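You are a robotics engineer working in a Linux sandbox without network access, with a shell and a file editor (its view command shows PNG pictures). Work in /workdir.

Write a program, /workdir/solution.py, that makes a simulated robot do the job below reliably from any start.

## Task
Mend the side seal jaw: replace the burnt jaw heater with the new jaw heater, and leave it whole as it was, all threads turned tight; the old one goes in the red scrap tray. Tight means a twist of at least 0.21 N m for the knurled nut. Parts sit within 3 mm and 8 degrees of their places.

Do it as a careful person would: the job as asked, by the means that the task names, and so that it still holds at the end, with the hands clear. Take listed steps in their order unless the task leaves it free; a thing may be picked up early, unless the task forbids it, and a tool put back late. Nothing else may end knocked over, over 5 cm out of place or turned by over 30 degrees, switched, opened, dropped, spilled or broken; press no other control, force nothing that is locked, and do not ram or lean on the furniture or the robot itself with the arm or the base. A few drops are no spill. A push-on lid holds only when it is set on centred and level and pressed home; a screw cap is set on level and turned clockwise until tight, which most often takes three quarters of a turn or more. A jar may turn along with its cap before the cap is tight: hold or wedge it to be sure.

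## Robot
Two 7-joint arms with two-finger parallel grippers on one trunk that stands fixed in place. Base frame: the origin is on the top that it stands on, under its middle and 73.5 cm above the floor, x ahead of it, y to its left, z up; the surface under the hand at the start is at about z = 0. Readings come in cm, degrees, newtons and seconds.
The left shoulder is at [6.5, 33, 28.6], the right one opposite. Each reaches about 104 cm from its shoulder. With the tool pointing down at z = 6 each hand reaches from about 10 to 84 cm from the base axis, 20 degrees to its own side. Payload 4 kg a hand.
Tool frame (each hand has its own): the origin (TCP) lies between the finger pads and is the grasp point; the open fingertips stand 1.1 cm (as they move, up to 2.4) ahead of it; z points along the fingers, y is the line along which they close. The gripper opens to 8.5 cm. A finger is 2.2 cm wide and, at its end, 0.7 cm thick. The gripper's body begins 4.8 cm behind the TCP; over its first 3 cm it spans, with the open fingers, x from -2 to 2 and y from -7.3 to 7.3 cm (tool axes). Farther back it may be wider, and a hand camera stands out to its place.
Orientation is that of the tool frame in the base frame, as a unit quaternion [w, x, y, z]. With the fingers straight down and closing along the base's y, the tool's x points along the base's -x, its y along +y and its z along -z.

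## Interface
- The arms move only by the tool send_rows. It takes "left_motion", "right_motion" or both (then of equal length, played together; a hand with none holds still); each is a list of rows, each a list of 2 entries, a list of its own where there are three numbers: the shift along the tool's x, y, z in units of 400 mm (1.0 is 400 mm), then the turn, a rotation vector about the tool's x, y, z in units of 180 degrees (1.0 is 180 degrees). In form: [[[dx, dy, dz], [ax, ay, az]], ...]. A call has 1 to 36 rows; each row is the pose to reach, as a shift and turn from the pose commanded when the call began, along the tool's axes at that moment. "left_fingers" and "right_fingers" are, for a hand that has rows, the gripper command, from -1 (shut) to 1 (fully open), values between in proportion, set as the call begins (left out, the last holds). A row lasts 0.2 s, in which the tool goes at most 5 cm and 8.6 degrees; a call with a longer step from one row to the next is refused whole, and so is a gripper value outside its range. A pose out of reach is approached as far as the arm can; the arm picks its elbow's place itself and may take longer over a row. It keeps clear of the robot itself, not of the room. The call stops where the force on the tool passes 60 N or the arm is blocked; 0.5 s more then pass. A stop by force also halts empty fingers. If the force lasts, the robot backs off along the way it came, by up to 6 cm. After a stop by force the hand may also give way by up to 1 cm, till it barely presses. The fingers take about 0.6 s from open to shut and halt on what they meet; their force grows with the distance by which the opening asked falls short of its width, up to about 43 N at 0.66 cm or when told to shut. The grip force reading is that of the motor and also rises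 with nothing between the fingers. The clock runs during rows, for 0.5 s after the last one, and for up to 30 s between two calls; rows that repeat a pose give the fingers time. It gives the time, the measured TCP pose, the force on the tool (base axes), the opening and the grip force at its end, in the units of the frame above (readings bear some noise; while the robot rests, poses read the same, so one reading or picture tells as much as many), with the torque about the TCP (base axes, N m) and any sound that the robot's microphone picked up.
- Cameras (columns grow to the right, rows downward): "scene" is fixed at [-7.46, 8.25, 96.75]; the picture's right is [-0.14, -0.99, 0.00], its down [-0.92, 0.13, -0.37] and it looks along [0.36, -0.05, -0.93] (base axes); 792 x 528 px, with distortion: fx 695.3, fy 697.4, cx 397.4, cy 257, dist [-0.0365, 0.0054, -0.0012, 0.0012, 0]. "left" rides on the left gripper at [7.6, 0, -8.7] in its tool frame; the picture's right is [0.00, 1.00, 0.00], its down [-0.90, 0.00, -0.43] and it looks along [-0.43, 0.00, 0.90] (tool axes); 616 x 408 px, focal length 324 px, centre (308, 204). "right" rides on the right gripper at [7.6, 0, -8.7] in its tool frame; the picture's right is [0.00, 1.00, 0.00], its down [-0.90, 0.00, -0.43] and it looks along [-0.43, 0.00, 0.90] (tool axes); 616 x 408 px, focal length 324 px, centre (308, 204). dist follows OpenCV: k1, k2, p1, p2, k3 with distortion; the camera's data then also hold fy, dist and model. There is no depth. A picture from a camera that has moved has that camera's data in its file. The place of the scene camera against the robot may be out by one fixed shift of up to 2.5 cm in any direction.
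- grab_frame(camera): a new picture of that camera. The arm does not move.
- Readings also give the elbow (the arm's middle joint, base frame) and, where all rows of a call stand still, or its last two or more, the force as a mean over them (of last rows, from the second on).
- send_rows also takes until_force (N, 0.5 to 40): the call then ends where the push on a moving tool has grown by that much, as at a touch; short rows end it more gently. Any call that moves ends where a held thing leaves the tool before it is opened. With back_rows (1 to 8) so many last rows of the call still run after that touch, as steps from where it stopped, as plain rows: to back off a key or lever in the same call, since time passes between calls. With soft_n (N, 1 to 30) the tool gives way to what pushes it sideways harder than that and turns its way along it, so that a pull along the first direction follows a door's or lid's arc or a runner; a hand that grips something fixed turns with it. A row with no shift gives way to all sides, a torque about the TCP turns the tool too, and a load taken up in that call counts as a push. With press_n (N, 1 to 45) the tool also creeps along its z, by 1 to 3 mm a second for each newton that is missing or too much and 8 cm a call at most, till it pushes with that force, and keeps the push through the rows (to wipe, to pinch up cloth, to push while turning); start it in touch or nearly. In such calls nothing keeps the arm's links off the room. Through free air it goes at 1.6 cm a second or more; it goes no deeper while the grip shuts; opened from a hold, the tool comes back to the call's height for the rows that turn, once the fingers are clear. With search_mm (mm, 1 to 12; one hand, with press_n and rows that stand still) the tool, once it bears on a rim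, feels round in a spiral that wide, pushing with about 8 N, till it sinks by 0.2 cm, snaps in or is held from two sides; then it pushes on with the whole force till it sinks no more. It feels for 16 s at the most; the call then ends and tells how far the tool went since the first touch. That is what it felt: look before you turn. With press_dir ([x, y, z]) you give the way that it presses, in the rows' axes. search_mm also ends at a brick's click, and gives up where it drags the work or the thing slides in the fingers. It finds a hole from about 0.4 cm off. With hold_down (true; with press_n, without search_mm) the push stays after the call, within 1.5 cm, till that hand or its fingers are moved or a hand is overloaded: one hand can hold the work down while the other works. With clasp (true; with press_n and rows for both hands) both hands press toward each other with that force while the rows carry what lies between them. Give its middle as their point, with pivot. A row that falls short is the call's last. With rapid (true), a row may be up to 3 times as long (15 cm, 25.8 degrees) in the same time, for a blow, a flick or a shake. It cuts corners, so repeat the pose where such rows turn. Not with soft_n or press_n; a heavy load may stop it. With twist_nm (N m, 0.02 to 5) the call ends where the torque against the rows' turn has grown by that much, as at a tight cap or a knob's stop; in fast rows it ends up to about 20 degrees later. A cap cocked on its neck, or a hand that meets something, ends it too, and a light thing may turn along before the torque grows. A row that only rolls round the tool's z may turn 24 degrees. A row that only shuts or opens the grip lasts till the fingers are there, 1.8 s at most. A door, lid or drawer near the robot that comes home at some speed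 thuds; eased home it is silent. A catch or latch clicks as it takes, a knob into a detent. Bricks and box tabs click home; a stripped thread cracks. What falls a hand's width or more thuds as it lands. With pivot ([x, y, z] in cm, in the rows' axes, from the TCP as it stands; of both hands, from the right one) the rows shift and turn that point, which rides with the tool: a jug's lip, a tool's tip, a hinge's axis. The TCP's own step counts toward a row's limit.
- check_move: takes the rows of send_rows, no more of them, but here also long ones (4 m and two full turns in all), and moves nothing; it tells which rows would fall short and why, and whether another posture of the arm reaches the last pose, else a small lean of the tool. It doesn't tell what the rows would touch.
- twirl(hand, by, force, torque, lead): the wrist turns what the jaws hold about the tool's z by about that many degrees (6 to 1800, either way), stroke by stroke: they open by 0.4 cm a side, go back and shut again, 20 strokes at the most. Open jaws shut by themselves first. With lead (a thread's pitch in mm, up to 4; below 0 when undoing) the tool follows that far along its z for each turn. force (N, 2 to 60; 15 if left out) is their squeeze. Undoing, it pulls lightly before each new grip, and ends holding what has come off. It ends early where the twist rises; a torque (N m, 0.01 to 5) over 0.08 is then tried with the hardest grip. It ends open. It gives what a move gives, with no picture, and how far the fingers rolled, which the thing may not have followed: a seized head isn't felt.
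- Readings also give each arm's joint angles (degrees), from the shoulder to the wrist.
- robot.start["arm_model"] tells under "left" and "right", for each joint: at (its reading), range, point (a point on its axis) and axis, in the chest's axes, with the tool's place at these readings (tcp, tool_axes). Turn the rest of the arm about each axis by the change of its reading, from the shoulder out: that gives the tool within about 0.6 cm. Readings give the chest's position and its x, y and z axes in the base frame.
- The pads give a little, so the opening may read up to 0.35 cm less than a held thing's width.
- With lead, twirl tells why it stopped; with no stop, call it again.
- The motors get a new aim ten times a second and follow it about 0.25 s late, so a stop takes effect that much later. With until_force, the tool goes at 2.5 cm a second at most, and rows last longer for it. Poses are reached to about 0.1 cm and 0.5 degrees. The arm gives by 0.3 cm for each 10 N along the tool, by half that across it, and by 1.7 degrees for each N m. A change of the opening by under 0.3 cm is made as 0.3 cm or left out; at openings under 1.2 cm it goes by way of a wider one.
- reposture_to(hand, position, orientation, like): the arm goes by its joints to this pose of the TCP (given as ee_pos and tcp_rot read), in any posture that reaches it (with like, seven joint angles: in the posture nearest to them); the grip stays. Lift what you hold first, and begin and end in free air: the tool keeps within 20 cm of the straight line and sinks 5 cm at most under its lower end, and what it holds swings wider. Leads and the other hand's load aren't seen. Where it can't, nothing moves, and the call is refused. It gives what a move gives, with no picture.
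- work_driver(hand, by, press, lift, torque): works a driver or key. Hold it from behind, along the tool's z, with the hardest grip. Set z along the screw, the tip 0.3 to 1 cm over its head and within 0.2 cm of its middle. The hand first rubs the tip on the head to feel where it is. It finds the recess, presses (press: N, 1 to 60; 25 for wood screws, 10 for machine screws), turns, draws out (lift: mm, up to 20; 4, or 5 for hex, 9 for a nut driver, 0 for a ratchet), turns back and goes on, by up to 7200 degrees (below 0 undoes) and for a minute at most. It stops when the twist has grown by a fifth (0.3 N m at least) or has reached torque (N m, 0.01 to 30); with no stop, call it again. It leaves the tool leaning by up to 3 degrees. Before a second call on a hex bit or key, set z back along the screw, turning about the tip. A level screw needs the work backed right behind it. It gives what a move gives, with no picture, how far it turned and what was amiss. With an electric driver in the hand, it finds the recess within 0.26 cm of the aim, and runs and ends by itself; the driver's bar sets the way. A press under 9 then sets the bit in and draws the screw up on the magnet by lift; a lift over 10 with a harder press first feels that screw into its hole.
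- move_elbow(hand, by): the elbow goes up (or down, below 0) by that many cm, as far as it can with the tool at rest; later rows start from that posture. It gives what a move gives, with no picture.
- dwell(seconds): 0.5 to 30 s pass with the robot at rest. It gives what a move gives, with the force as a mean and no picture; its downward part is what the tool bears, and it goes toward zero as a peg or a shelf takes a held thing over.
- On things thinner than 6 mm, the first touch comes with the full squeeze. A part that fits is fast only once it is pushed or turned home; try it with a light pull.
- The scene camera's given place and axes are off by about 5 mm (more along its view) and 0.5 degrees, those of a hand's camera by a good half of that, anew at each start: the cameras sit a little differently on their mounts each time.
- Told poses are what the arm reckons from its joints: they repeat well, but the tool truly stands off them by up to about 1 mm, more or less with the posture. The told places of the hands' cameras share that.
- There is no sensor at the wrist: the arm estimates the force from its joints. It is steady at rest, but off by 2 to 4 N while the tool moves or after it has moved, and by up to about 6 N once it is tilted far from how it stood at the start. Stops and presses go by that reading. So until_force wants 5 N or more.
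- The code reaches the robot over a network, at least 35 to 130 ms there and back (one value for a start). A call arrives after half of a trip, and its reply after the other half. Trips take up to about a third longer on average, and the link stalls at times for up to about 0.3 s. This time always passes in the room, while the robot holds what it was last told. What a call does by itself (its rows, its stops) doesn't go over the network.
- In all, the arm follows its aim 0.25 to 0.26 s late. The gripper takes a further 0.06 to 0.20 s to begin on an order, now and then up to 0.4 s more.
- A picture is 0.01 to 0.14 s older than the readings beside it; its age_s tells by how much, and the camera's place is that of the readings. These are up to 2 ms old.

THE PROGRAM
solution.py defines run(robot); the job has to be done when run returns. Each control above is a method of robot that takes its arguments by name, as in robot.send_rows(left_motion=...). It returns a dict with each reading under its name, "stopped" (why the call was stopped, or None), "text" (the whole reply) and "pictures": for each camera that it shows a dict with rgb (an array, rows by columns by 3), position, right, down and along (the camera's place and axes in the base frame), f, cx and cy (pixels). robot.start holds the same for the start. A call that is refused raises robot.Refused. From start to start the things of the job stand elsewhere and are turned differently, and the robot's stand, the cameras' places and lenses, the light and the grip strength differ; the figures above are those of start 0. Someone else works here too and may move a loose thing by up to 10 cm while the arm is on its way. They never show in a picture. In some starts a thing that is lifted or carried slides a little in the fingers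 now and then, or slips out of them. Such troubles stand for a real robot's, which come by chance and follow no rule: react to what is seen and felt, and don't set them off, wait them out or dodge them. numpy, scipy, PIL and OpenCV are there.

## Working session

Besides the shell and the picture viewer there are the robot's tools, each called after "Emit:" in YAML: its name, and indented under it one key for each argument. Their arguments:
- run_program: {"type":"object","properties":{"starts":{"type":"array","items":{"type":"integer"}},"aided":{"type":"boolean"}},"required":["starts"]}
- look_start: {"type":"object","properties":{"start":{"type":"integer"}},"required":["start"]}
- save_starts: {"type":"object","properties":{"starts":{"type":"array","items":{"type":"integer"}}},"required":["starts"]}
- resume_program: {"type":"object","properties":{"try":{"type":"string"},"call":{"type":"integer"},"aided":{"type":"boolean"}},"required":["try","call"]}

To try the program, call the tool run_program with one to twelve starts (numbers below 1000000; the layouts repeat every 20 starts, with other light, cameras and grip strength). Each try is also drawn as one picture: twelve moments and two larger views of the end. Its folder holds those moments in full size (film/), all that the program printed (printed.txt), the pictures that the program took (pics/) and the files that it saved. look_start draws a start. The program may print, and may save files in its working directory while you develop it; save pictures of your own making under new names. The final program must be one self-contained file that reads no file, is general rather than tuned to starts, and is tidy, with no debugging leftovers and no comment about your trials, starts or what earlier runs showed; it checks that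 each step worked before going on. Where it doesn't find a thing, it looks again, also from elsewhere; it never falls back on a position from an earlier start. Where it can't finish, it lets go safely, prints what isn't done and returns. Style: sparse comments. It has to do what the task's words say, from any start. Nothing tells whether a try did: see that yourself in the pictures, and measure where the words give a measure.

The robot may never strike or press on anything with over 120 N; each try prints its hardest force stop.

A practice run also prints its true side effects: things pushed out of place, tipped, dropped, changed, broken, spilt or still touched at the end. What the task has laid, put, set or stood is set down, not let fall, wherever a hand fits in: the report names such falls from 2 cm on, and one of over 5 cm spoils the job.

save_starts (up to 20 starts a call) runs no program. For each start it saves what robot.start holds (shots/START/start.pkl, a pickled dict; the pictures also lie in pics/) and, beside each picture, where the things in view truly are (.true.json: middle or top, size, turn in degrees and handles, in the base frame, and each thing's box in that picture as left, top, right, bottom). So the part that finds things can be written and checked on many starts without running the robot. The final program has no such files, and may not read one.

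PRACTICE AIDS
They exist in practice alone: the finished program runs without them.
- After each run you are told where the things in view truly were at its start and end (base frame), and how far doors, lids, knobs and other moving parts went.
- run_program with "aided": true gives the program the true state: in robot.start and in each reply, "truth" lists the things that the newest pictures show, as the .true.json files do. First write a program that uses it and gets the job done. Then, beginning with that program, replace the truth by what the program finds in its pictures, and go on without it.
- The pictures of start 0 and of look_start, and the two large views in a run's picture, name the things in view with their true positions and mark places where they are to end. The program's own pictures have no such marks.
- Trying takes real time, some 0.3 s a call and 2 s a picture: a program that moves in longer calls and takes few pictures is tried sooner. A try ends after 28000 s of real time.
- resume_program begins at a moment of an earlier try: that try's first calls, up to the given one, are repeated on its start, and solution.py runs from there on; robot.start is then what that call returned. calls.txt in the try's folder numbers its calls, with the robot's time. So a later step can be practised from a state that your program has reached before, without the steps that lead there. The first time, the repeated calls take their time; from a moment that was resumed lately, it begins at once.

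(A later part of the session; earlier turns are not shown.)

Emit:
run_program:
  starts: [0,7,8,10,11,13,14,16,17,18,19,26]
  aided: true

```text
start 0: the program ran to its end; ended at 724 s after 406 calls; force stops 0; side effects: none; picture: runs/011_start0/film.png
truly, at the start (base frame, cm): side seal jaw middle [28.8, 14.5, 7.2], turned -64.0 degrees; jaw heater middle [43.1, -14.4, 5.0], turned -121.0 degrees; heat guard middle [28.8, 14.5, 11.5], turned -64.0 degrees; knurled nut middle [26.8, 18.6, 13.7], turned -64.0 degrees; knurled nut middle [30.8, 10.4, 13.7], turned -64.0 degrees; red scrap tray top [25.5, -22.0, 0.4], turned -90.0 degrees; leaflet middle [54.7, 15.5, 13.3], turned -89.0 degrees; heater holder middle [39.6, -20.1, 1.7], turned -121.0 degrees
truly, at the end (base frame, cm): side seal jaw middle [28.8, 14.5, 7.2], turned -64.0 degrees; jaw heater middle [23.6, 14.7, 2.1], turned -143.0 degrees; heat guard middle [28.8, 14.5, 11.5], turned -64.0 degrees; knurled nut middle [26.8, 18.6, 13.7], turned 151.0 degrees; knurled nut middle [30.8, 10.3, 13.7], turned 142.0 degrees; burnt jaw heater middle [25.5, -23.7, 1.1], turned -133.0 degrees; red scrap tray top [25.5, -22.0, 0.4], turned -90.0 degrees; leaflet middle [54.7, 15.5, 13.3], turned -89.0 degrees
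LOST jaw heater at [25.16 12.72 24.41] t 375.9 -> ([23.6, 14.7, 2.1], -143.0, 88) stopped in row 11 (left hand): the held 
insert terminal bar [-0.15  0.04] straight left -0.02 shift [-0.14  0.03]
insert heat guard [0.   0.03] straight left 0.04 shift [-0.03  0.02]
insert knurled nut [0.02 0.14] search left 0.04 shift [-0.08 -0.09]
tight 0 the twist at the wrist rose to the torque asked for
insert knurled nut [-0.02 -0.01] straight left 0.04 shift [-0.08  0.04]
tight 0 the twist at the wrist rose to the torque asked for
DONE

start 7: the program ran to its end; ended at 674 s after 360 calls; force stops 0; side effects: none; picture: runs/011_start7/film.png
truly, at the start (base frame, cm): side seal jaw middle [22.2, 19.8, 7.2], turned -29.0 degrees; jaw heater middle [39.8, -10.3, 5.0], turned -79.0 degrees; jaw heater middle [24.0, 18.8, 7.2], turned -29.0 degrees; heat guard middle [22.2, 19.8, 11.5], turned -29.0 degrees; knurled nut middle [18.2, 22.0, 13.7], turned -29.0 degrees; knurled nut middle [26.2, 17.6, 13.7], turned -29.0 degrees; burnt jaw heater middle [20.4, 20.8, 7.2], turned -29.0 degrees; red scrap tray top [25.5, -22.0, 0.4], turned -90.0 degrees; leaflet middle [59.2, 5.8, 13.3], turned -89.0 degrees; heater holder middle [41.2, -16.9, 1.7], turned -79.0 degrees
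truly, at the end (base frame, cm): side seal jaw middle [22.2, 19.8, 7.2], turned -29.0 degrees; jaw heater middle [20.4, 20.7, 7.2], turned 36.0 degrees; jaw heater middle [24.0, 18.7, 7.2], turned -29.0 degrees; terminal bar middle [22.2, 19.7, 11.8], turned -28.0 degrees; heat guard middle [22.1, 19.8, 11.5], turned -29.0 degrees; knurled nut middle [53.2, 39.8, 1.4], turned 62.0 degrees; knurled nut middle [26.2, 17.6, 13.7], turned -170.0 degrees; burnt jaw heater middle [25.6, -24.7, 1.1], turned -15.0 degrees; red scrap tray top [25.5, -22.0, 0.4], turned -90.0 degrees; leaflet middle [59.2, 5.8, 13.3], turned -89.0 degrees
LOST knurled nut at [38.02 25.98 19.32] t 295.9 -> ([53.2, 39.8, 1.4], 62.0, 90) stopped in row 1 (right hand): the held 
insert heater [0.02 0.29] search left -0.14 shift [ 0.03 -0.07]
insert terminal bar [0.06 0.18] search left 0.06 shift [0.03 0.01]
insert heat guard [-0.05  0.02] straight left 0.09 shift [-0.09  0.06]
insert knurled nut [0.12 0.1 ] search left 0.04 shift [ 0.1  -0.03]
tight 0 the twist at the wrist rose to the torque asked for
FAILED Failed("awkward {'name': 'knurled nut', 'centre': [53.2, 39.8, 1.4], 'size': [2.8, 2.8, 1.6], 'yaw': 62.0, 'tilt': 90, 'foot_top_z': [-0.4, 3.2]}")

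start 8: the program ran to its end; ended at 448 s after 278 calls; force stops 1, the hardest at 93 N; side effects: jaw guard is still touched; picture: runs/011_start8/film.png
truly, at the start (base frame, cm): side seal jaw middle [35.0, 11.6, 7.2], turned -90.0 degrees; jaw heater middle [43.0, -3.1, 5.0], turned -105.0 degrees; terminal bar middle [35.0, 11.6, 11.8], turned -90.0 degrees; heat guard middle [35.0, 11.6, 11.5], turned -90.0 degrees; knurled nut middle [35.0, 16.2, 13.7], turned -90.0 degrees; knurled nut middle [35.1, 7.0, 13.7], turned -90.0 degrees; red scrap tray top [25.5, -12.0, 0.4], turned -90.0 degrees; leaflet middle [60.6, 19.9, 13.3], turned -87.0 degrees; heater holder middle [41.3, -9.7, 1.7], turned -105.0 degrees; scrap tray middle [25.5, -12.0, 2.5], turned -90.0 degrees
truly, at the end (base frame, cm): side seal jaw middle [34.9, 11.6, 7.2], turned -90.0 degrees; terminal bar middle [35.0, 11.5, 11.8], turned -90.0 degrees; heat guard middle [34.8, 11.5, 11.5], turned -90.0 degrees; knurled nut middle [39.0, 29.9, 0.8], turned 101.0 degrees; burnt jaw heater middle [25.6, -10.6, 1.1], turned -142.0 degrees; red scrap tray top [25.5, -12.0, 0.4], turned -90.0 degrees; leaflet middle [60.6, 19.9, 13.3], turned -87.0 degrees; heater holder middle [41.3, -9.7, 1.7], turned -105.0 degrees; scrap tray middle [25.5, -12.0, 2.5], turned -90.0 degrees
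LOST knurled nut at [21.16  8.99 19.48] t 149.1 -> ([35.0, 16.2, 13.7], -90.0, 0) stopped in row 5 (left hand): the held t
insert heater [-0.05  0.  ] straight left -0.01 shift [0.01 0.  ]
insert terminal bar [ 0.19 -0.16] search left 0.0 shift [ 0.11 -0.05]
insert heat guard [-0.02  0.05] straight left -0.01 shift [0.01 0.05]
FAILED Failed('stopped in row 5 (left hand): the force on the tool passed its limit at 93 N (the readings are from after the stop); the commanded pose is now the measured one')

start 10: the program ran to its end; ended at 813 s after 411 calls; force stops 0; side effects: none; picture: runs/011_start10/film.png
truly, at the start (base frame, cm): side seal jaw middle [28.6, 1.2, 7.2], turned -146.0 degrees; jaw heater middle [43.2, -13.8, 5.0], turned -103.0 degrees; jaw heater middle [26.9, 0.0, 7.2], turned -146.0 degrees; heat probe middle [28.6, 1.2, 7.9], turned -146.0 degrees; heat guard middle [28.6, 1.2, 11.5], turned -146.0 degrees; knurled nut middle [32.4, 3.8, 13.7], turned -146.0 degrees; knurled nut middle [24.8, -1.4, 13.7], turned -146.0 degrees; burnt jaw heater middle [30.4, 2.4, 7.2], turned -146.0 degrees; heater holder middle [41.7, -20.4, 1.7], turned -103.0 degrees; leaflet middle [60.0, 6.6, 13.3], turned -93.0 degrees; scrap tray middle [25.5, -22.0, 2.5], turned -90.0 degrees
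truly, at the end (base frame, cm): side seal jaw middle [28.6, 1.2, 7.2], turned -145.0 degrees; jaw heater middle [30.4, 2.4, 7.2], turned -22.0 degrees; jaw heater middle [27.0, 0.0, 7.2], turned -145.0 degrees; heat probe middle [28.6, 1.2, 7.9], turned 167.0 degrees; heat guard middle [28.7, 1.1, 11.5], turned -146.0 degrees; knurled nut middle [32.4, 3.8, 13.7], turned 82.0 degrees; knurled nut middle [24.9, -1.4, 13.7], turned 61.0 degrees; burnt jaw heater middle [25.5, -23.6, 1.1], turned 60.0 degrees; red scrap tray top [25.5, -22.0, 0.4], turned -90.0 degrees; scrap tray middle [25.5, -22.0, 2.5], turned -90.0 degrees; leaflet middle [60.0, 6.6, 13.3], turned -93.0 degrees; heater holder middle [41.8, -20.4, 1.7], turned -103.0 degrees
insert heater [-0.  -0.2] search left -0.03 shift [-0.08  0.14]
insert terminal bar [0.05 0.02] straight left 0.03 shift [0.06 0.05]
insert heat guard [-0.17 -0.18] search left -0.44 shift [-0.17 -0.07]
insert knurled nut [ 0.2  -0.07] search left 0.04 shift [ 0.02 -0.02]
tight 0 the twist at the wrist rose to the torque asked for
insert knurled nut [0.14 0.06] straight left -0.03 shift [0.07 0.02]
tight 0 the twist at the wrist rose to the torque asked for
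DONE

start 11: the program ran to its end; ended at 819 s after 410 calls; force stops 0; side effects: none; picture: runs/011_start11/film.png
truly, at the start (base frame, cm): side seal jaw middle [26.7, 13.1, 7.2], turned -129.0 degrees; jaw heater middle [45.6, -13.8, 5.0], turned -101.0 degrees; terminal bar middle [26.7, 13.1, 11.8], turned -129.0 degrees; heat guard middle [26.7, 13.1, 11.5], turned -129.0 degrees; knurled nut middle [29.6, 16.7, 13.7], turned -129.0 degrees; knurled nut middle [23.8, 9.5, 13.7], turned -129.0 degrees; red scrap tray top [25.5, -17.0, 0.4], turned -90.0 degrees; leaflet middle [57.5, 22.4, 13.3], turned -79.0 degrees; heater holder middle [44.3, -20.4, 1.7], turned -101.0 degrees; scrap tray middle [25.5, -17.0, 2.5], turned -90.0 degrees
truly, at the end (base frame, cm): side seal jaw middle [26.7, 13.1, 7.2], turned -129.0 degrees; terminal bar middle [26.7, 13.1, 11.7], turned -129.0 degrees; heat guard middle [26.6, 13.1, 11.5], turned -129.0 degrees; knurled nut middle [29.6, 16.7, 13.7], turned 98.0 degrees; knurled nut middle [23.8, 9.5, 13.7], turned 80.0 degrees; burnt jaw heater middle [25.5, -18.8, 1.1], turned -32.0 degrees; red scrap tray top [25.5, -17.0, 0.4], turned -90.0 degrees; leaflet middle [57.5, 22.4, 13.3], turned -79.0 degrees; scrap tray middle [25.5, -17.0, 2.5], turned -90.0 degrees
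insert heater [0.11 0.04] search left 0.06 shift [-0.09 -0.02]
insert terminal bar [0.08 0.01] straight left -0.04 shift [0.02 0.  ]
insert heat guard [-0.2  -0.03] search left 0.06 shift [-0.16 -0.02]
insert knurled nut [0.03 0.06] straight left 0.08 shift [ 0.02 -0.03]
tight 1 the twist at the wrist rose to the torque asked for
insert knurled nut [ 0.01 -0.08] search left 0.05 shift [-0.01  0.09]
tight 0 the twist at the wrist rose to the torque asked for
DONE

start 13: the program ran to its end; ended at 813 s after 427 calls; force stops 0; side effects: none; picture: runs/011_start13/film.png
truly, at the start (base frame, cm): side seal jaw middle [26.2, 29.3, 7.2], turned -49.0 degrees; jaw heater middle [47.8, -6.7, 5.0], turned -92.0 degrees; jaw heater middle [27.5, 27.7, 7.2], turned -49.0 degrees; heat probe middle [26.2, 29.3, 7.9], turned -49.0 degrees; terminal bar middle [26.2, 29.3, 11.8], turned -49.0 degrees; heat guard middle [26.2, 29.3, 11.5], turned -49.0 degrees; knurled nut middle [23.2, 32.8, 13.7], turned -49.0 degrees; knurled nut middle [29.2, 25.8, 13.7], turned -49.0 degrees; burnt jaw heater middle [24.8, 30.9, 7.2], turned -49.0 degrees; red scrap tray top [28.1, 2.3, 0.4], turned -91.0 degrees; scrap tray middle [28.1, 2.3, 2.5], turned -91.0 degrees; heater holder middle [47.5, -13.5, 1.7], turned -92.0 degrees; leaflet middle [62.7, 26.9, 13.3], turned -88.0 degrees
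truly, at the end (base frame, cm): side seal jaw middle [26.1, 29.3, 7.2], turned -49.0 degrees; jaw heater middle [24.7, 30.9, 7.2], turned 8.0 degrees; jaw heater middle [27.5, 27.7, 7.2], turned -49.0 degrees; heat probe middle [26.1, 29.3, 7.9], turned -49.0 degrees; terminal bar middle [26.2, 29.4, 11.7], turned -49.0 degrees; heat guard middle [26.1, 29.4, 11.5], turned -49.0 degrees; knurled nut middle [23.1, 32.7, 13.7], turned 175.0 degrees; knurled nut middle [29.2, 25.8, 13.7], turned 174.0 degrees; burnt jaw heater middle [28.0, 0.2, 1.1], turned -65.0 degrees; red scrap tray top [28.1, 2.3, 0.4], turned -91.0 degrees; scrap tray middle [28.1, 2.3, 2.5], turned -91.0 degrees; leaflet middle [62.7, 26.9, 13.3], turned -88.0 degrees
insert heater [-0.24  0.  ] straight left 0.0 shift [-0.11  0.02]
insert terminal bar [-0.02 -0.  ] straight left -0.01 shift [-0.01  0.1 ]
MOVED heat guard 8.254089895318563 {'name': 'heat guard', 'centre': [45.7, 4.2, 1.4], 'size': [12.4, 4.2, 2.8], 'yaw': -128.0, 'tilt': 0, 'foot_top_z': [0.0, 2.8]}
insert heat guard [-0.04  0.08] straight left 0.07 shift [-0.08  0.12]
insert knurled nut [ 0.02 -0.06] straight left 0.12 shift [-0.   -0.06]
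tight 0 the twist at the wrist rose to the torque asked for
insert knurled nut [-0.01 -0.08] search left 0.02 shift [-0.11 -0.04]
tight 0 the twist at the wrist rose to the torque asked for
DONE

start 14: the program ran to its end; ended at 793 s after 416 calls; force stops 0; side effects: none; picture: runs/011_start14/film.png
truly, at the start (base frame, cm): side seal jaw middle [30.0, 30.4, 7.2], turned -111.0 degrees; jaw heater middle [42.3, -1.4, 5.0], turned -53.0 degrees; jaw heater middle [29.3, 28.5, 7.2], turned -111.0 degrees; heat probe middle [30.0, 30.4, 7.9], turned -111.0 degrees; terminal bar middle [30.0, 30.4, 11.8], turned -111.0 degrees; heat guard middle [30.0, 30.4, 11.5], turned -111.0 degrees; knurled nut middle [31.7, 34.7, 13.7], turned -111.0 degrees; knurled nut middle [28.4, 26.1, 13.7], turned -111.0 degrees; burnt jaw heater middle [30.8, 32.4, 7.2], turned -111.0 degrees; red scrap tray top [30.5, -7.0, 0.4], turned -90.0 degrees; scrap tray middle [30.5, -7.0, 2.5], turned -90.0 degrees; heater holder middle [46.4, -6.8, 1.7], turned -53.0 degrees; leaflet middle [53.6, 32.9, 13.3], turned -100.0 degrees
truly, at the end (base frame, cm): side seal jaw middle [30.0, 30.4, 7.2], turned -111.0 degrees; jaw heater middle [30.8, 32.3, 7.2], turned 60.0 degrees; jaw heater middle [29.3, 28.5, 7.2], turned -111.0 degrees; heat probe middle [30.1, 30.4, 7.9], turned -111.0 degrees; terminal bar middle [30.0, 30.5, 11.7], turned -111.0 degrees; heat guard middle [30.0, 30.5, 11.5], turned -111.0 degrees; knurled nut middle [31.7, 34.7, 13.7], turned 101.0 degrees; knurled nut middle [28.4, 26.1, 13.7], turned 109.0 degrees; burnt jaw heater middle [30.4, -5.2, 1.1], turned 126.0 degrees; red scrap tray top [30.5, -7.0, 0.4], turned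 -90.0 degrees; leaflet middle [53.6, 32.9, 13.3], turned -100.0 degrees
insert heater [ 0.03 -0.04] straight left 0.02 shift [0.05 0.03]
insert terminal bar [-0.1   0.02] straight left -0.01 shift [ 0.02 -0.02]
insert heat guard [-0.05  0.13] straight left 0.11 shift [-0.04  0.08]
insert knurled nut [0.05 0.05] straight left 0.04 shift [ 0.02 -0.03]
tight 0 the twist at the wrist rose to the torque asked for
insert knurled nut [-0.03  0.1 ] straight left 0.06 shift [-0.    0.12]
tight 0 the twist at the wrist rose to the torque asked for
DONE

start 16: the program ran to its end; ended at 792 s after 415 calls; force stops 0; side effects: none; picture: runs/011_start16/film.png
truly, at the start (base frame, cm): side seal jaw middle [24.0, 19.0, 7.2], turned -113.0 degrees; jaw heater middle [37.8, 1.9, 5.0], turned -67.0 degrees; terminal bar middle [24.0, 19.0, 11.8], turned -113.0 degrees; heat guard middle [24.0, 19.0, 11.5], turned -113.0 degrees; knurled nut middle [25.8, 23.3, 13.7], turned -113.0 degrees; knurled nut middle [22.2, 14.8, 13.7], turned -113.0 degrees; red scrap tray top [25.5, -12.0, 0.4], turned -90.0 degrees; heater holder middle [40.4, -4.3, 1.7], turned -67.0 degrees; leaflet middle [59.7, 16.9, 13.3], turned -86.0 degrees; scrap tray middle [25.5, -12.0, 2.5], turned -90.0 degrees
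truly, at the end (base frame, cm): side seal jaw middle [23.9, 19.0, 7.2], turned -113.0 degrees; jaw heater middle [24.7, 20.9, 7.2], turned -48.0 degrees; terminal bar middle [23.9, 19.0, 11.7], turned -113.0 degrees; heat guard middle [23.9, 19.0, 11.5], turned -113.0 degrees; knurled nut middle [25.7, 23.2, 13.7], turned 103.0 degrees; knurled nut middle [22.1, 14.7, 13.7], turned 110.0 degrees; red scrap tray top [25.5, -12.0, 0.4], turned -90.0 degrees; heater holder middle [40.4, -4.3, 1.7], turned -67.0 degrees; leaflet middle [59.7, 16.9, 13.3], turned -86.0 degrees; scrap tray middle [25.5, -12.0, 2.5], turned -90.0 degrees
insert heater [-0.04 -0.03] straight left 0.05 shift [-0.03  0.02]
insert terminal bar [-0.22  0.05] search left -0.0 shift [-0.    0.08]
insert heat guard [0.05 0.06] search left -0.06 shift [ 0.09 -0.04]
insert knurled nut [0.08 0.11] search left -0.16 shift [ 0.02 -0.12]
tight 0 the twist at the wrist rose to the torque asked for
insert knurled nut [ 0.14 -0.16] search left -0.02 shift [0.09 0.05]
tight 0 the twist at the wrist rose to the torque asked for
DONE

start 17: the program ran to its end; ended at 783 s after 421 calls; force stops 0; side effects: none; picture: runs/011_start17/film.png
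truly, at the start (base frame, cm): side seal jaw middle [33.4, 11.4, 7.2], turned -117.0 degrees; jaw heater middle [41.8, -17.9, 5.0], turned -84.0 degrees; jaw heater middle [32.5, 9.5, 7.2], turned -117.0 degrees; terminal bar middle [33.4, 11.4, 11.8], turned -117.0 degrees; heat guard middle [33.4, 11.4, 11.5], turned -117.0 degrees; knurled nut middle [35.5, 15.5, 13.7], turned -117.0 degrees; knurled nut middle [31.3, 7.3, 13.7], turned -117.0 degrees; burnt jaw heater middle [34.4, 13.2, 7.2], turned -117.0 degrees; red scrap tray top [29.2, -11.0, 0.4], turned 85.0 degrees; scrap tray middle [29.2, -11.0, 2.5], turned 85.0 degrees; leaflet middle [61.2, -1.4, 13.3], turned -89.0 degrees; heater holder middle [42.6, -24.6, 1.7], turned -84.0 degrees
truly, at the end (base frame, cm): side seal jaw middle [33.3, 11.4, 7.2], turned -118.0 degrees; jaw heater middle [34.4, 13.2, 7.2], turned -145.0 degrees; jaw heater middle [32.4, 9.5, 7.2], turned -118.0 degrees; heat probe middle [33.3, 11.4, 7.9], turned -118.0 degrees; terminal bar middle [33.4, 11.3, 11.8], turned -118.0 degrees; heat guard middle [45.6, -5.8, 1.4], turned -42.0 degrees; knurled nut middle [35.5, 15.5, 13.7], turned 117.0 degrees; knurled nut middle [31.2, 7.3, 13.7], turned 130.0 degrees; burnt jaw heater middle [29.0, -12.8, 1.1], turned -136.0 degrees; scrap tray middle [29.2, -11.0, 2.5], turned 85.0 degrees; leaflet middle [61.2, -1.4, 13.3], turned -89.0 degrees
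insert heater [ 0.08 -0.11] straight left -0.01 shift [ 0.   -0.06]
insert terminal bar [ 0.04 -0.11] straight left -0.11 shift [ 0.   -0.09]
insert heat guard [ 0.03 -0.12] straight left -0.39 shift [ 0.01 -0.15]
insert knurled nut [-0.12  0.1 ] search left 0.15 shift [-0.16 -0.05]
tight 0 the twist at the wrist rose to the torque asked for
insert knurled nut [ 0.14 -0.1 ] search left -0.05 shift [0.11 0.07]
tight 0 the twist at the wrist rose to the torque asked for
DONE

start 18: the program ran to its end; ended at 784 s after 422 calls; force stops 0; side effects: none; picture: runs/011_start18/film.png
truly, at the start (base frame, cm): side seal jaw middle [30.6, 30.0, 7.2], turned -47.0 degrees; jaw heater middle [46.7, -1.5, 5.0], turned -93.0 degrees; terminal bar middle [30.6, 30.0, 11.8], turned -47.0 degrees; heat guard middle [30.6, 30.0, 11.5], turned -47.0 degrees; knurled nut middle [27.5, 33.4, 13.7], turned -47.0 degrees; knurled nut middle [33.7, 26.6, 13.7], turned -47.0 degrees; red scrap tray top [33.1, 0.2, 0.4], turned 75.0 degrees; scrap tray middle [33.1, 0.2, 2.5], turned 75.0 degrees; heater holder middle [46.3, -8.2, 1.7], turned -93.0 degrees; leaflet middle [59.8, 24.9, 13.3], turned -84.0 degrees
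truly, at the end (base frame, cm): side seal jaw middle [30.6, 30.0, 7.2], turned -47.0 degrees; heat guard middle [30.7, 30.0, 11.5], turned -47.0 degrees; knurled nut middle [27.4, 33.4, 13.7], turned 180.0 degrees; knurled nut middle [33.7, 26.6, 13.7], turned 177.0 degrees; burnt jaw heater middle [33.7, 2.2, 1.1], turned -174.0 degrees; red scrap tray top [33.1, 0.2, 0.4], turned 75.0 degrees; leaflet middle [59.8, 24.9, 13.3], turned -84.0 degrees; scrap tray middle [33.1, 0.2, 2.5], turned 75.0 degrees
insert heater [0.16 0.07] search left -0.12 shift [-0.04 -0.08]
insert terminal bar [0.06 0.02] straight left 0.03 shift [-0.    0.04]
insert heat guard [-0.03 -0.01] straight left 0.01 shift [ 0.05 -0.03]
insert knurled nut [-0.04 -0.19] search left 0.1 shift [-0.   -0.08]
tight 0 the twist at the wrist rose to the torque asked for
insert knurled nut [ 0.19 -0.13] search left 0.05 shift [-0.05  0.02]
tight 0 the twist at the wrist rose to the torque asked for
DONE

start 19: the program ran to its end; ended at 754 s after 418 calls; force stops 0; side effects: none; picture: runs/011_start19/film.png
truly, at the start (base frame, cm): side seal jaw middle [25.5, 3.2, 7.2], turned -45.0 degrees; jaw heater middle [37.5, -12.7, 5.0], turned -97.0 degrees; terminal bar middle [25.5, 3.2, 11.8], turned -45.0 degrees; heat guard middle [25.5, 3.2, 11.5], turned -45.0 degrees; knurled nut middle [22.2, 6.5, 13.7], turned -45.0 degrees; knurled nut middle [28.7, -0.1, 13.7], turned -45.0 degrees; leaflet middle [56.4, 24.6, 13.3], turned -102.0 degrees; heater holder middle [36.7, -19.4, 1.7], turned -97.0 degrees; scrap tray middle [25.5, -17.0, 2.5], turned -90.0 degrees
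truly, at the end (base frame, cm): side seal jaw middle [25.6, 3.2, 7.2], turned -45.0 degrees; terminal bar middle [25.6, 3.2, 11.7], turned -45.0 degrees; heat guard middle [25.6, 3.3, 11.5], turned -45.0 degrees; knurled nut middle [22.3, 6.5, 13.7], turned 158.0 degrees; knurled nut middle [28.8, 0.0, 13.7], turned 162.0 degrees; scrap tray middle [25.5, -17.0, 2.5], turned -90.0 degrees; heater holder middle [36.7, -19.4, 1.7], turned -97.0 degrees; leaflet middle [56.4, 24.6, 13.3], turned -102.0 degrees
insert heater [-0.13 -0.04] search left 0.02 shift [-0.    0.07]
insert terminal bar [-0.03 -0.02] straight left -0.07 shift [ 0.02 -0.07]
insert heat guard [-0.05  0.07] straight left 0.05 shift [-0.02 -0.01]
insert knurled nut [-0.15  0.07] search left 0.08 shift [-0.02 -0.11]
tight 0 the twist at the wrist rose to the torque asked for
insert knurled nut [-0.07  0.11] straight left 0.03 shift [-0.08  0.05]
tight 0 the twist at the wrist rose to the torque asked for
DONE

start 26: the program ran to its end; ended at 831 s after 428 calls; force stops 0; side effects: none; picture: runs/011_start26/film.png
truly, at the start (base frame, cm): side seal jaw middle [13.3, 3.5, 7.2], turned -71.0 degrees; jaw heater middle [36.4, -8.8, 5.0], turned -81.0 degrees; heat guard middle [13.3, 3.5, 11.5], turned -71.0 degrees; knurled nut middle [11.7, 7.9, 13.7], turned -71.0 degrees; knurled nut middle [14.8, -0.8, 13.7], turned -71.0 degrees; red scrap tray top [20.5, -22.0, 0.4], turned -90.0 degrees; leaflet middle [55.7, -1.0, 13.3], turned -90.0 degrees; heater holder middle [37.5, -15.5, 1.7], turned -81.0 degrees; scrap tray middle [20.5, -22.0, 2.5], turned -90.0 degrees
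truly, at the end (base frame, cm): side seal jaw middle [13.2, 3.5, 7.2], turned -71.0 degrees; heat guard middle [13.3, 3.6, 11.5], turned -72.0 degrees; knurled nut middle [11.7, 7.9, 13.7], turned 144.0 degrees; knurled nut middle [14.7, -0.8, 13.7], turned 137.0 degrees; burnt jaw heater middle [20.4, -23.8, 1.1], turned -119.0 degrees; red scrap tray top [20.5, -22.0, 0.4], turned -90.0 degrees; scrap tray middle [20.5, -22.0, 2.5], turned -90.0 degrees; heater holder middle [37.5, -15.5, 1.7], turned -81.0 degrees
insert heater [0.   0.11] straight left 0.01 shift [-0.06  0.09]
insert terminal bar [ 0.12 -0.02] straight left -0.1 shift [ 0.07 -0.04]
insert heat guard [0.16 0.12] search left 0.09 shift [0.06 0.08]
insert knurled nut [0.14 0.19] search left 0.03 shift [ 0.05 -0.06]
tight 2 the twist at the wrist rose to the torque asked for
insert knurled nut [ 0.05 -0.13] search left 0.02 shift [-0.    0.01]
tight 0 the twist at the wrist rose to the torque asked for
DONE
```

```bash
cd /workdir; grep -n -B12 -A4 'LOST' runs/011_start0/log.txt | cut -c1-250; echo; grep -n -B8 -A4 'LOST' runs/011_start7/log.txt | cut -c1-250; echo;  grep -n -B8 -A4 'LOST' runs/011_start8/log.txt | cut -c1-250; tail -22 runs/011_start8/log.txt | cut -c1-200
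```

```text
28-  in hand held:terminal bar terminal bar ([-0.04, 0.02, 1.79], 0, 0.1)
29-set down c 167 t 324.4 [31.95, -4.08, 2.63] F [-1.3, 1.3, 1.8] g 2.8 J [79, 46, 37, 106, -41, 41, 37] stopped in row 7 (left hand): the force on the tool changed by as much as was asked; the commanded pose now li 
30-  parked [31.9, -4.0, 0.8] 0
31-burnt c 181 t 338.1 [27.88, 16.38, 11.55] F [-0.8, -0.4, 0.3] g 1.6 J [75, 18, 48, 135, -24, 35, 55]  
32-  in hand held:burnt burnt jaw heater ([0.02, -0.04, 4.34], 0, 0.1)
33-  in hand tray burnt jaw heater ([-0.03, -0.02, 4.32], 0, 0.2)
34-pitch -30 5.05856955604899
35-tray touch c 192 t 352.4 [25.53, -21.49, 8.11] F [-0.1, -0.1, 1.0] g 1.6 J [68, 39, 6, 108, -73, 17, 94] stopped in row 9 (left hand): the force on the tool changed by as much as was asked; the commanded pose now li 
36-released c 193 t 353.6 [25.51, -21.51, 8.1] F [0.0, 0.0, 0.3] g 3.64 J [69, 39, 7, 108, -72, 18, 92]  
37-{'name': 'burnt jaw heater', 'centre': [25.5, -23.7, 1.1], 'size': [1.6, 1.6, 8.6], 'yaw': -133.0, 'tilt': 88, 'foot_top_z': [0.2, 2.1]}
38-new c 207 t 367.3 [43.12, -14.39, 9.38] F [0.4, -0.4, 1.0] g 1.6 J [72, 56, 44, 69, -38, 69, 24]  
39-  in hand held:heater jaw heater ([-0.03, -0.04, 4.42], 0, -69.0)
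40:LOST c 211 t 373.5 [25.16, 12.72, 24.41] F [-0.2, -0.8, 0.3] g 0.0 J [102, -1, 55, 120, 1, 61, 17] stopped in row 11 (left hand): the held thing left the tool; the commanded pose is now the measured one thud
41:LOST jaw heater at [25.16 12.72 24.41] t 375.9 -> ([23.6, 14.7, 2.1], -143.0, 88) stopped in row 11 (left hand): the held 
42-picked c 222 t 385.3 [31.89, -4.02, 2.67] F [0.0, 0.4, 0.2] g 2.8 J [81, 47, 40, 106, -44, 43, 39]  
43-  in hand held:terminal bar terminal bar ([-0.02, -0.01, 1.82], 0, 0.1)
44-touch c 232 t 396.8 [28.67, 14.53, 16.33] F [0.1, 0.4, 1.8] g 2.8 J [88, 15, 60, 127, -18, 46, 47]  
45-slide c 233 t 398.5 [28.66, 14.52, 14.11] F [0.3, -0.7, 1.0] g 2.8 J [85, 18, 58, 130, -23, 43, 53]  

8-set down c 72 t 163.3 [17.99, 6.06, 2.56] F [-1.2, 0.9, 0.2] g 2.76 J [64, 40, -13, 113, 18, 29, -17]  
9-  parked [18.0, 6.0, 0.8] 0
10-stroke c 86 t 184.3 [18.2, 21.99, 15.41] F [-4.6, -1.5, -0.1] g 2.76 J [50, 56, -61, 73, 48, 77, 43]  
11-stroke c 114 t 277.4 [18.15, 22.0, 16.06] F [-3.8, 2.5, 0.8] g 2.76 J [49, 56, -64, 72, 49, 79, 43]  
12-strokes done c 115 t 280.2 [18.23, 22.01, 16.1] F [1.3, 0.5, -2.1] g 3.84 J [104, 49, 54, 75, -40, 75, -47]  
13-pull c 118 t 285.6 [18.18, 22.03, 17.04] F [1.1, 1.6, -1.4] g 2.76 J [75, 41, -4, 73, 3, 66, -2]  
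14-spot (np.float64(-16.972919607421698), array([38. , 26. ,  2.6]), 241.52579638992563, np.float64(0.31601490384975683))
15-  in hand held:knurled nut knurled nut ([-0.1, 0.03, 1.67], 1, 46.7)
16:LOST c 122 t 290.8 [38.02, 25.98, 19.32] F [0.5, 1.5, -0.9] g 0.0 J [61, 58, 0, 32, 0, 89, 0] stopped in row 1 (right hand): the held thing left the tool; the commanded pose is now the measured one thud
17:LOST knurled nut at [38.02 25.98 19.32] t 295.9 -> ([53.2, 39.8, 1.4], 62.0, 90) stopped in row 1 (right hand): the held 
18-gripped c 134 t 306.6 [22.21, 19.72, 13.73] F [1.2, 2.0, -1.4] g 4.21 J [42, 62, -73, 77, 59, 82, 39]  
19-spot (np.float64(-17.031735084835017), array([25. ,  3. ,  2.6]), 242.17590361574673, np.float64(0.1644445835070636))
20-  in hand held:heat guard heat guard ([-0.01, -0.01, 2.25], 0, -0.0)
21-  in hand held:heat guard heat guard ([-0.03, -0.01, 2.21], 0, 0.5)

1-stroke c 30 t 51.6 [35.11, 7.08, 15.6] F [2.8, 1.1, -0.3] g 2.76 J [92, 46, 85, 112, -50, 71, -23]  
2-stroke c 58 t 134.7 [34.93, 6.94, 16.17] F [-2.9, -1.0, -0.4] g 2.76 J [93, 46, 85, 112, -49, 72, -24]  
3-strokes done c 59 t 137.5 [35.07, 7.08, 16.12] F [-1.3, -1.6, -0.6] g 3.84 J [17, 25, -33, 109, 17, 51, 58]  
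4-pull c 62 t 142.2 [34.99, 7.06, 17.15] F [-0.3, -0.1, -1.7] g 2.72 J [60, 21, 25, 110, -12, 51, 12]  
5-spot (np.float64(-14.23938200906205), array([21. ,  9. ,  2.6]), 122.0053832080835, np.float64(0.0))
6-  in hand held:knurled nut knurled nut ([0.04, -0.01, 1.8], 1, -75.3)
7:LOST c 65 t 146.4 [21.16, 8.99, 19.48] F [0.5, -1.8, -0.1] g 0.0 J [73, 5, 17, 125, -2, 50, 2] stopped in row 5 (left hand): the held thing left the tool; the commanded pose is now the measured one thud
8:LOST knurled nut at [21.16  8.99 19.48] t 149.1 -> ([35.0, 16.2, 13.7], -90.0, 0) stopped in row 5 (left hand): the held t
9-stroke c 76 t 159.9 [34.92, 16.13, 15.57] F [-3.1, 2.0, -0.4] g 2.72 J [87, 46, 94, 122, -50, 71, -16]  
10-stroke c 104 t 242.8 [34.96, 16.17, 16.08] F [-1.3, -0.6, -1.1] g 2.76 J [86, 36, 84, 121, -42, 62, -26]  
11-strokes done c 105 t 245.8 [35.05, 16.19, 16.08] F [0.7, -0.4, 1.3] g 3.76 J [3, 19, -34, 118, 15, 47, 59]  
12-pull c 108 t 250.4 [34.97, 16.22, 17.06] F [0.1, -0.8, -1.4] g 2.72 J [49, 15, 23, 119, -8, 48, 9]  
seat c 271 t 440.8 [34.91, 11.65, 13.65] F [-1.4, -1.3, 1.5] g 4.2 J [45, 21, 12, 118, -6, 42, 61] stopped in row 10 (left hand): the force on the tool changed by as much as was asked; the commanded p
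insert heat guard [-0.02  0.05] straight left -0.01 shift [0.01 0.05]
STOP c 278 t 448.2 [34.9, 16.12, 15.08] F [-1.6, -1.5, 6.2] g 4.48 J [48, 17, 23, 121, -11, 43, 12] stopped in row 5 (left hand): the force on the tool passed its limit at 93 N (the readings are from 
FAILED Failed('stopped in row 5 (left hand): the force on the tool passed its limit at 93 N (the readings are from after the stop); the commanded pose is now the measured one')
Traceback (most recent call last):
  File "solution.py", line 398, in run
    n, R = put_on('knurled nut', *nut, end=end)
           ~~~~~~^^^^^^^^^^^^^^^^^^^^^^^^^^^^^^
  File "solution.py", line 346, in put_on
    pick(name, p, yaw)
    ~~~~^^^^^^^^^^^^^^
  File "solution.py", line 287, in pick
    travel(at_height(p, 10), R, gap=K['open']); t = near(snap(A, 'table:' + name), name, p)
    ~~~~~~^^^^^^^^^^^^^^^^^^^^^^^^^^^^^^^^^^^^
  File "solution.py", line 246, in travel
    check(A.line(p, R, step=2, gap=gap)); settle(p, R)
    ~~~~~^^^^^^^^^^^^^^^^^^^^^^^^^^^^^^^
  File "solution.py", line 227, in check
    if stop: st('STOP'); raise Failed(stop)
                         ^^^^^^^^^^^^^^^^^^
<run_path>.Failed: stopped in row 5 (left hand): the force on the tool passed its limit at 93 N (the readings are from after the stop); the commanded pose is now the measured one
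```

```bash
cd /workdir; grep -n -B12 -A8 'insert heat guard' runs/011_start17/log.txt | cut -c1-250; echo; grep -n -B12 -A3 'insert heat guard' runs/011_start10/log.txt | cut -c1-250; for s in 0 7 8 10 11 13 14 16 17 18 19 26; do echo == $s; grep 'in hand' runs/011_start$s/log.txt | sed 's/.*held:[a-z]* *[a-z]* //; s/  in hand//' | tr '\n' ';' | sed 's/knurled nut/N/g; s/heat guard/G/g; s/terminal bar/B/g; s/jaw heater/H/g'; echo; done
```

```text
44-insert heater [ 0.08 -0.11] straight left -0.01 shift [ 0.   -0.06]
45-picked c 239 t 405.0 [45.98, 27.97, 2.71] F [2.3, -0.3, -1.3] g 2.79 J [24, 40, 25, 116, -32, 31, 32]  
46-  in hand held:terminal bar terminal bar ([0.02, 0.02, 1.97], 0, -0.0)
47-touch c 251 t 419.2 [33.38, 11.32, 16.51] F [-0.6, 3.9, -0.3] g 2.79 J [48, 16, 13, 117, -5, 47, 85]  
48-slide c 252 t 421.0 [33.4, 11.32, 14.26] F [0.5, 3.7, 0.0] g 2.79 J [48, 19, 12, 119, -6, 43, 86]  
49-seat c 253 t 423.5 [33.41, 11.32, 13.66] F [1.3, 0.8, -0.6] g 2.79 J [47, 20, 12, 120, -6, 41, 86] stopped in row 9 (left hand): the force on the tool changed by as much as was asked; the commanded pose now li 
50-insert terminal bar [ 0.04 -0.11] straight left -0.11 shift [ 0.   -0.09]
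51-picked c 268 t 442.2 [42.05, -0.72, 3.55] F [1.1, 0.2, 3.6] g 2.73 J [57, 46, 22, 97, -23, 42, 19]  
52-  in hand held:heat guard heat guard ([9.92, -23.64, 20.67], 0, 74.9)
53-touch c 279 t 456.5 [37.94, 20.09, 33.26] F [2.1, 0.0, -2.1] g 2.73 J [40, 5, 20, 97, -1, 79, 97]  
54-slide c 280 t 457.5 [37.96, 20.1, 32.64] F [2.1, -0.4, -2.8] g 2.73 J [40, 5, 20, 98, -2, 78, 97]  
55-seat c 281 t 459.9 [37.91, 20.09, 31.78] F [1.3, -0.3, -0.6] g 2.73 J [40, 5, 20, 99, -2, 76, 97]  
56:insert heat guard [ 0.03 -0.12] straight left -0.39 shift [ 0.01 -0.15]
57-picked c 295 t 474.9 [17.03, 6.89, 2.63] F [3.5, 1.0, -0.6] g 2.75 J [70, 32, 5, 137, -12, 12, 13]  
58-  in hand held:knurled nut knurled nut ([-0.02, -0.02, 1.84], 0, -76.2)
59-touch c 307 t 492.8 [31.19, 7.33, 16.34] F [0.9, -4.1, -2.9] g 2.75 J [79, 21, 44, 116, -19, 50, -51] stopped in row 10 (left hand): the force on the tool changed by as much as was asked; the commanded pose now l 
60-search c 308 t 499.6 [31.2, 7.31, 16.29] F [0.5, -0.9, -1.9] g 2.75 J [78, 21, 43, 116, -18, 50, -52] stopped in row 5 (left hand): it sank and bears again, or is held from two sides; the commanded pose is now th 
61-seat c 309 t 501.1 [31.2, 7.31, 16.29] F [0.8, -0.4, -1.6] g 2.75 J [78, 21, 43, 116, -18, 50, -52] stopped in row 5 (left hand): the force on the tool changed by as much as was asked; the commanded pose now li 
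62-insert knurled nut [-0.12  0.1 ] search left 0.15 shift [-0.16 -0.05]
63-stroke c 317 t 509.1 [31.19, 7.27, 16.09] F [0.3, -3.7, -2.8] g 2.73 J [3, 30, -58, 114, 31, 53, 38]  
64-stroke c 345 t 593.9 [31.16, 7.26, 15.52] F [0.5, -2.1, -1.1] g 2.84 J [4, 30, -57, 114, 32, 52, 38]  

44-insert heater [-0.  -0.2] search left -0.03 shift [-0.08  0.14]
45-picked c 237 t 448.2 [37.98, 24.03, 2.66] F [0.1, 0.8, 1.0] g 2.8 J [38, 36, 30, 129, -45, 25, 45]  
46-  in hand held:terminal bar terminal bar ([0.03, 0.09, 1.76], 1, 0.2)
47-touch c 249 t 463.3 [28.6, 1.23, 16.3] F [-0.6, 0.3, 1.4] g 2.8 J [96, 30, 60, 111, -31, 57, -57]  
48-slide c 250 t 465.1 [28.63, 1.21, 14.05] F [-0.3, 0.6, 1.8] g 2.8 J [94, 32, 57, 113, -34, 54, -55]  
49-seat c 251 t 467.7 [28.64, 1.23, 13.59] F [0.2, 0.9, 2.3] g 2.8 J [94, 32, 57, 113, -34, 53, -54] stopped in row 9 (left hand): the force on the tool changed by as much as was asked; the commanded pose now li 
50-insert terminal bar [0.05 0.02] straight left 0.03 shift [0.06 0.05]
51-picked c 262 t 481.2 [13.02, -13.06, 3.57] F [-0.2, 0.3, 1.2] g 4.2 J [95, 43, 21, 103, -22, 38, 21]  
52-  in hand held:heat guard heat guard ([-0.06, 0.01, 2.21], 0, 0.8)
53-touch c 274 t 495.3 [28.53, 1.05, 15.51] F [1.3, 1.0, 2.5] g 4.2 J [95, 31, 58, 111, -32, 56, -56] stopped in row 6 (left hand): the force on the tool changed by as much as was asked; the commanded pose now li 
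54-search c 275 t 508.6 [28.44, 1.11, 12.8] F [-0.4, 1.0, 2.7] g 4.2 J [93, 33, 55, 114, -34, 51, -56] stopped in row 5 (left hand): it sank and bears again, or is held from two sides; the commanded pose is now th 
55-seat c 276 t 510.4 [28.48, 1.16, 13.27] F [0.0, 1.3, 0.9] g 4.2 J [93, 32, 55, 113, -34, 52, -56]  
56:insert heat guard [-0.17 -0.18] search left -0.44 shift [-0.17 -0.07]
57-picked c 291 t 526.5 [30.0, 18.04, 2.54] F [0.2, 0.5, 2.0] g 2.76 J [50, 33, 23, 138, -47, 17, 48]  
58-  in hand held:knurled nut knurled nut ([0.1, 0.03, 1.71], 1, 74.1)
59-touch c 301 t 539.4 [24.97, -1.52, 16.89] F [0.5, 1.0, 2.4] g 2.76 J [101, 29, 57, 110, -29, 57, -42] stopped in row 8 (left hand): the force on the tool changed by as much as was asked; the commanded pose now li 
== 0
N ([0.1, -0.04, 1.76], 0, -43.5);N ([0.12, -0.01, 2.13], 1, -44.4);N ([-0.03, 0.0, 1.69], 0, -44.1);N ([-0.06, 0.0, 1.74], 0, -43.4);G ([0.01, -0.01, 2.2], 0, -0.2);G ([0.04, 0.02, 2.52], 1, 0.1);B ([0.0, -0.03, 1.78], 0, 0.1);B ([-0.04, 0.02, 1.79], 0, 0.1);H ([0.02, -0.04, 4.34], 0, 0.1); tray burnt H ([-0.03, -0.02, 4.32], 0, 0.2);heater ([-0.03, -0.04, 4.42], 0, -69.0);B ([-0.02, -0.01, 1.82], 0, 0.1);G ([-0.1, -0.0, 2.22], 0, 0.2);N ([0.02, -0.04, 1.77], 0, -44.0);N ([-0.06, 0.01, 1.77], 1, -42.9);
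== 7
N ([-0.0, -0.02, 1.8], 0, 74.8);N ([0.04, -0.01, 1.83], 0, 74.1);N ([-0.1, 0.03, 1.67], 1, 46.7);G ([-0.01, -0.01, 2.25], 0, -0.0);G ([-0.03, -0.01, 2.21], 0, 0.5);B ([-0.01, -0.0, 1.83], 0, 0.1);B ([-0.02, -0.04, 1.81], 1, -0.1);H ([-0.04, -0.05, 4.41], 0, -0.0); tray burnt H ([-0.06, 0.02, 4.4], 0, 0.6);heater ([-0.0, -0.01, 4.47], 0, 67.5);heater ([0.04, -0.03, 4.51], 0, 67.8);B ([-0.01, 0.02, 1.98], 0, -0.0);G ([0.06, -0.03, 2.21], 0, -0.0);N ([0.04, -0.05, 1.86], 0, 74.3);
== 8
N ([0.04, -0.01, 1.8], 1, -75.3);N ([-0.02, 0.04, 1.78], 0, -75.1);N ([0.0, 0.02, 1.71], 0, -74.8);G ([0.04, -0.05, 2.05], 0, -0.0);G ([-0.04, -0.03, 2.13], 0, -0.0);B ([0.01, 0.05, 1.77], 0, 0.0);B ([0.04, -0.01, 1.8], 0, 0.1);H ([0.04, -0.03, 4.34], 1, 0.0); tray burnt H ([0.07, 0.01, 4.32], 1, -0.0);heater ([0.02, -0.02, 4.4], 0, -60.5);heater ([0.08, -0.04, 4.37], 0, -60.2);B ([-0.01, 0.04, 1.71], 1, 0.2);G ([-0.0, 0.03, 2.16], 0, -0.2);
== 10
N ([0.08, 0.02, 1.76], 0, 74.0);N ([-0.01, -0.01, 1.73], 0, 74.2);N ([0.05, 0.02, 1.69], 1, 80.8);N ([0.0, -0.07, 1.76], 1, 81.0);G ([0.06, 0.05, 2.14], 0, 0.1);G ([0.01, -0.06, 2.39], 0, -0.5);B ([-0.04, 0.03, 1.79], 0, -0.0);B ([0.05, -0.04, 1.8], 0, -0.3);H ([-0.03, 0.07, 4.48], 0, 0.3); tray burnt H ([-0.02, 0.02, 4.44], 0, 0.2);heater ([0.06, 0.01, 4.4], 0, -51.4);heater ([0.05, 0.03, 4.45], 0, -50.6);B ([0.03, 0.09, 1.76], 1, 0.2);G ([-0.06, 0.01, 2.21], 0, 0.8);N ([0.1, 0.03, 1.71], 1, 74.1);N ([-0.12, 0.01, 1.88], 0, 79.8);
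== 11
N ([0.04, 0.08, 1.74], 0, 86.9);N ([0.11, 0.03, 1.77], 0, 87.3);N ([-0.1, -0.01, 1.8], 0, 80.7);N ([-0.06, 0.02, 1.8], 0, 80.7);G ([-0.01, -0.01, 2.15], 0, 0.1);G ([0.03, 0.08, 2.07], 1, -0.2);B ([0.01, 0.02, 1.7], 0, 0.1);B ([0.07, 0.05, 1.69], 1, -0.2);H ([0.03, -0.04, 4.27], 0, 1.1); tray burnt H ([0.08, 0.01, 4.3], 0, 1.2);heater ([0.02, 0.03, 4.55], 0, -51.1);heater ([0.0, -0.03, 4.4], 1, -50.9);B ([-0.08, -0.07, 1.75], 0, -0.0);G ([0.08, 0.02, 2.1], 0, -0.3);N ([-0.04, -0.02, 1.79], 0, 86.8);N ([0.0, -0.08, 1.7], 0, 80.1);
== 13
N ([0.06, 0.05, 1.87], 0, 47.3);N ([0.05, -0.04, 1.8], 0, 47.6);N ([-0.08, 0.01, 1.81], 0, 45.7);N ([-0.11, -0.01, 1.78], 0, 44.9);G ([0.01, 0.03, 2.15], 0, 0.2);G ([0.07, -0.02, 2.23], 0, 0.6);B ([-0.04, 0.0, 1.81], 0, 0.0);B ([0.02, 0.03, 1.82], 0, -0.0);H ([-0.02, 0.01, 4.43], 0, -0.1); tray burnt H ([0.02, -0.03, 4.46], 1, 0.1);heater ([-0.01, -0.03, 4.42], 1, 56.0);heater ([-0.01, -0.02, 4.47], 0, 55.9);B ([-0.03, 0.01, 1.79], 1, -0.3);G ([-0.03, -0.05, 2.12], 0, 0.0);N ([-0.03, 0.03, 1.72], 0, 47.2);N ([-0.03, -0.02, 1.81], 1, 44.9);
== 14
N ([-0.01, -0.02, 1.8], 0, 75.8);N ([0.08, 0.06, 1.8], 0, 75.4);N ([-0.0, 0.01, 1.72], 0, 48.3);N ([-0.06, -0.02, 1.71], 0, 48.0);G ([0.04, 0.01, 2.12], 0, 0.2);G ([0.11, -0.02, 2.19], 0, -0.2);B ([0.11, 0.0, 1.72], 0, 0.1);B ([0.16, 0.04, 1.71], 0, 0.2);H ([0.04, -0.01, 4.37], 0, -0.5); tray burnt H ([0.07, 0.02, 4.37], 0, -0.2);heater ([-0.07, -0.04, 4.44], 0, -9.4);heater ([-0.04, -0.02, 4.47], 1, -9.0);B ([-0.17, 0.01, 1.79], 1, -0.1);G ([-0.13, 0.04, 2.09], 1, 0.3);N ([-0.04, 0.06, 1.78], 0, 75.7);N ([-0.04, -0.02, 1.78], 0, 45.2);
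== 16
N ([0.03, -0.04, 1.69], 0, -16.2);N ([-0.04, -0.04, 1.7], 0, -16.1);N ([-0.02, -0.01, 1.75], 0, -15.4);N ([0.19, -0.0, 1.81], 0, -15.2);G ([-0.04, -0.08, 2.05], 0, 0.0);G ([-0.03, -0.0, 2.01], 1, -0.0);B ([0.01, -0.01, 1.79], 0, 0.0);B ([0.01, -0.03, 1.68], 0, 0.1);H ([-0.02, -0.01, 4.38], 0, 0.1); tray burnt H ([0.03, -0.04, 4.3], 0, 0.2);heater ([0.05, -0.01, 4.41], 0, 65.2);heater ([0.03, -0.08, 4.38], 1, 64.8);B ([-0.0, 0.05, 1.77], 0, 0.3);G ([0.0, -0.04, 2.09], 0, -0.2);N ([-0.0, -0.03, 1.9], 1, -15.8);N ([0.03, -0.11, 1.85], 1, -15.0);
== 17
N ([0.16, -0.02, 1.73], 1, -76.8);N ([0.1, 0.03, 1.74], 0, -76.7);N ([0.03, 0.03, 1.75], 0, 77.9);N ([-0.03, 0.05, 1.81], 1, 77.2);G ([-0.01, 0.08, 2.09], 0, -0.1);G ([-0.02, 0.04, 2.53], 0, 0.1);B ([0.03, -0.02, 1.76], 0, 0.1);B ([0.0, -0.01, 1.75], 0, -0.7);H ([0.1, 0.03, 4.44], 0, -0.2); tray burnt H ([0.03, -0.01, 4.43], 0, -0.1);heater ([0.01, -0.04, 4.37], 1, -28.7);heater ([0.07, 0.01, 4.38], 0, -28.1);B ([0.02, 0.02, 1.97], 0, -0.0);G ([9.92, -23.64, 20.67], 0, 74.9);N ([-0.02, -0.02, 1.84], 0, -76.2);N ([0.04, -0.02, 1.77], 1, 77.0);
== 18
N ([0.07, -0.01, 1.82], 1, -43.4);N ([-0.01, -0.01, 1.8], 1, -44.2);N ([-0.1, -0.02, 1.78], 0, -51.8);N ([-0.14, -0.08, 1.68], 0, -51.0);G ([-0.08, 0.01, 2.18], 0, 0.0);G ([-0.06, 0.03, 2.1], 0, -0.5);B ([0.1, 0.05, 1.9], 0, -0.1);B ([0.07, -0.02, 1.88], 0, 0.1);H ([0.0, -0.02, 4.32], 0, -0.1); tray burnt H ([-0.05, 0.05, 4.34], 0, -0.0);heater ([-0.09, -0.03, 4.35], 0, -52.5);heater ([-0.12, -0.07, 4.39], 0, -49.2);B ([-0.06, -0.03, 1.74], 1, 0.1);G ([-0.15, 0.03, 2.18], 1, 0.0);N ([0.04, -0.02, 1.79], 0, -44.1);N ([-0.02, -0.06, 1.8], 1, -52.1);
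== 19
N ([-0.02, -0.02, 1.72], 0, -13.5);N ([-0.0, -0.02, 1.79], 0, -13.4);N ([-0.12, -0.09, 2.62], 0, -14.4);N ([-0.14, -0.02, 2.55], 1, -14.0);G ([0.01, 0.02, 2.15], 0, 0.5);G ([-0.02, -0.08, 2.34], 0, 0.4);B ([0.03, -0.03, 1.79], 0, -0.3);B ([0.02, 0.0, 1.78], 0, -0.6);H ([-0.02, -0.04, 4.41], 0, -0.2); tray burnt H ([-0.12, -0.01, 4.37], 0, -0.8);heater ([-0.13, -0.02, 4.4], 0, -40.6);heater ([-0.08, 0.02, 4.42], 1, -41.1);B ([0.01, -0.02, 2.39], 0, -0.2);G ([0.05, 0.04, 2.19], 0, -0.6);N ([-0.07, -0.03, 1.78], 1, -14.2);N ([0.06, -0.08, 1.81], 0, -14.6);
== 26
N ([0.09, 0.01, 1.85], 0, -14.8);N ([0.03, -0.02, 1.79], 0, -14.8);N ([-0.05, 0.02, 1.8], 0, -11.8);N ([-0.01, 0.06, 1.81], 0, -11.8);G ([-0.05, -0.01, 2.07], 0, -0.1);G ([-0.03, 0.05, 2.28], 0, -0.4);B ([0.05, 0.04, 1.73], 0, 0.0);B ([0.04, 0.05, 2.1], 0, -0.0);H ([-0.01, 0.03, 4.5], 0, -0.5); tray burnt H ([0.02, 0.07, 4.4], 0, -0.1);heater ([-0.0, -0.05, 4.46], 1, -26.9);heater ([-0.06, -0.09, 4.47], 1, -27.0);B ([-0.03, 0.04, 2.3], 0, -0.2);G ([0.05, 0.08, 2.14], 1, -0.1);N ([-0.0, -0.01, 1.83], 0, -14.0);N ([0.05, -0.02, 1.83], 0, -11.6);
```

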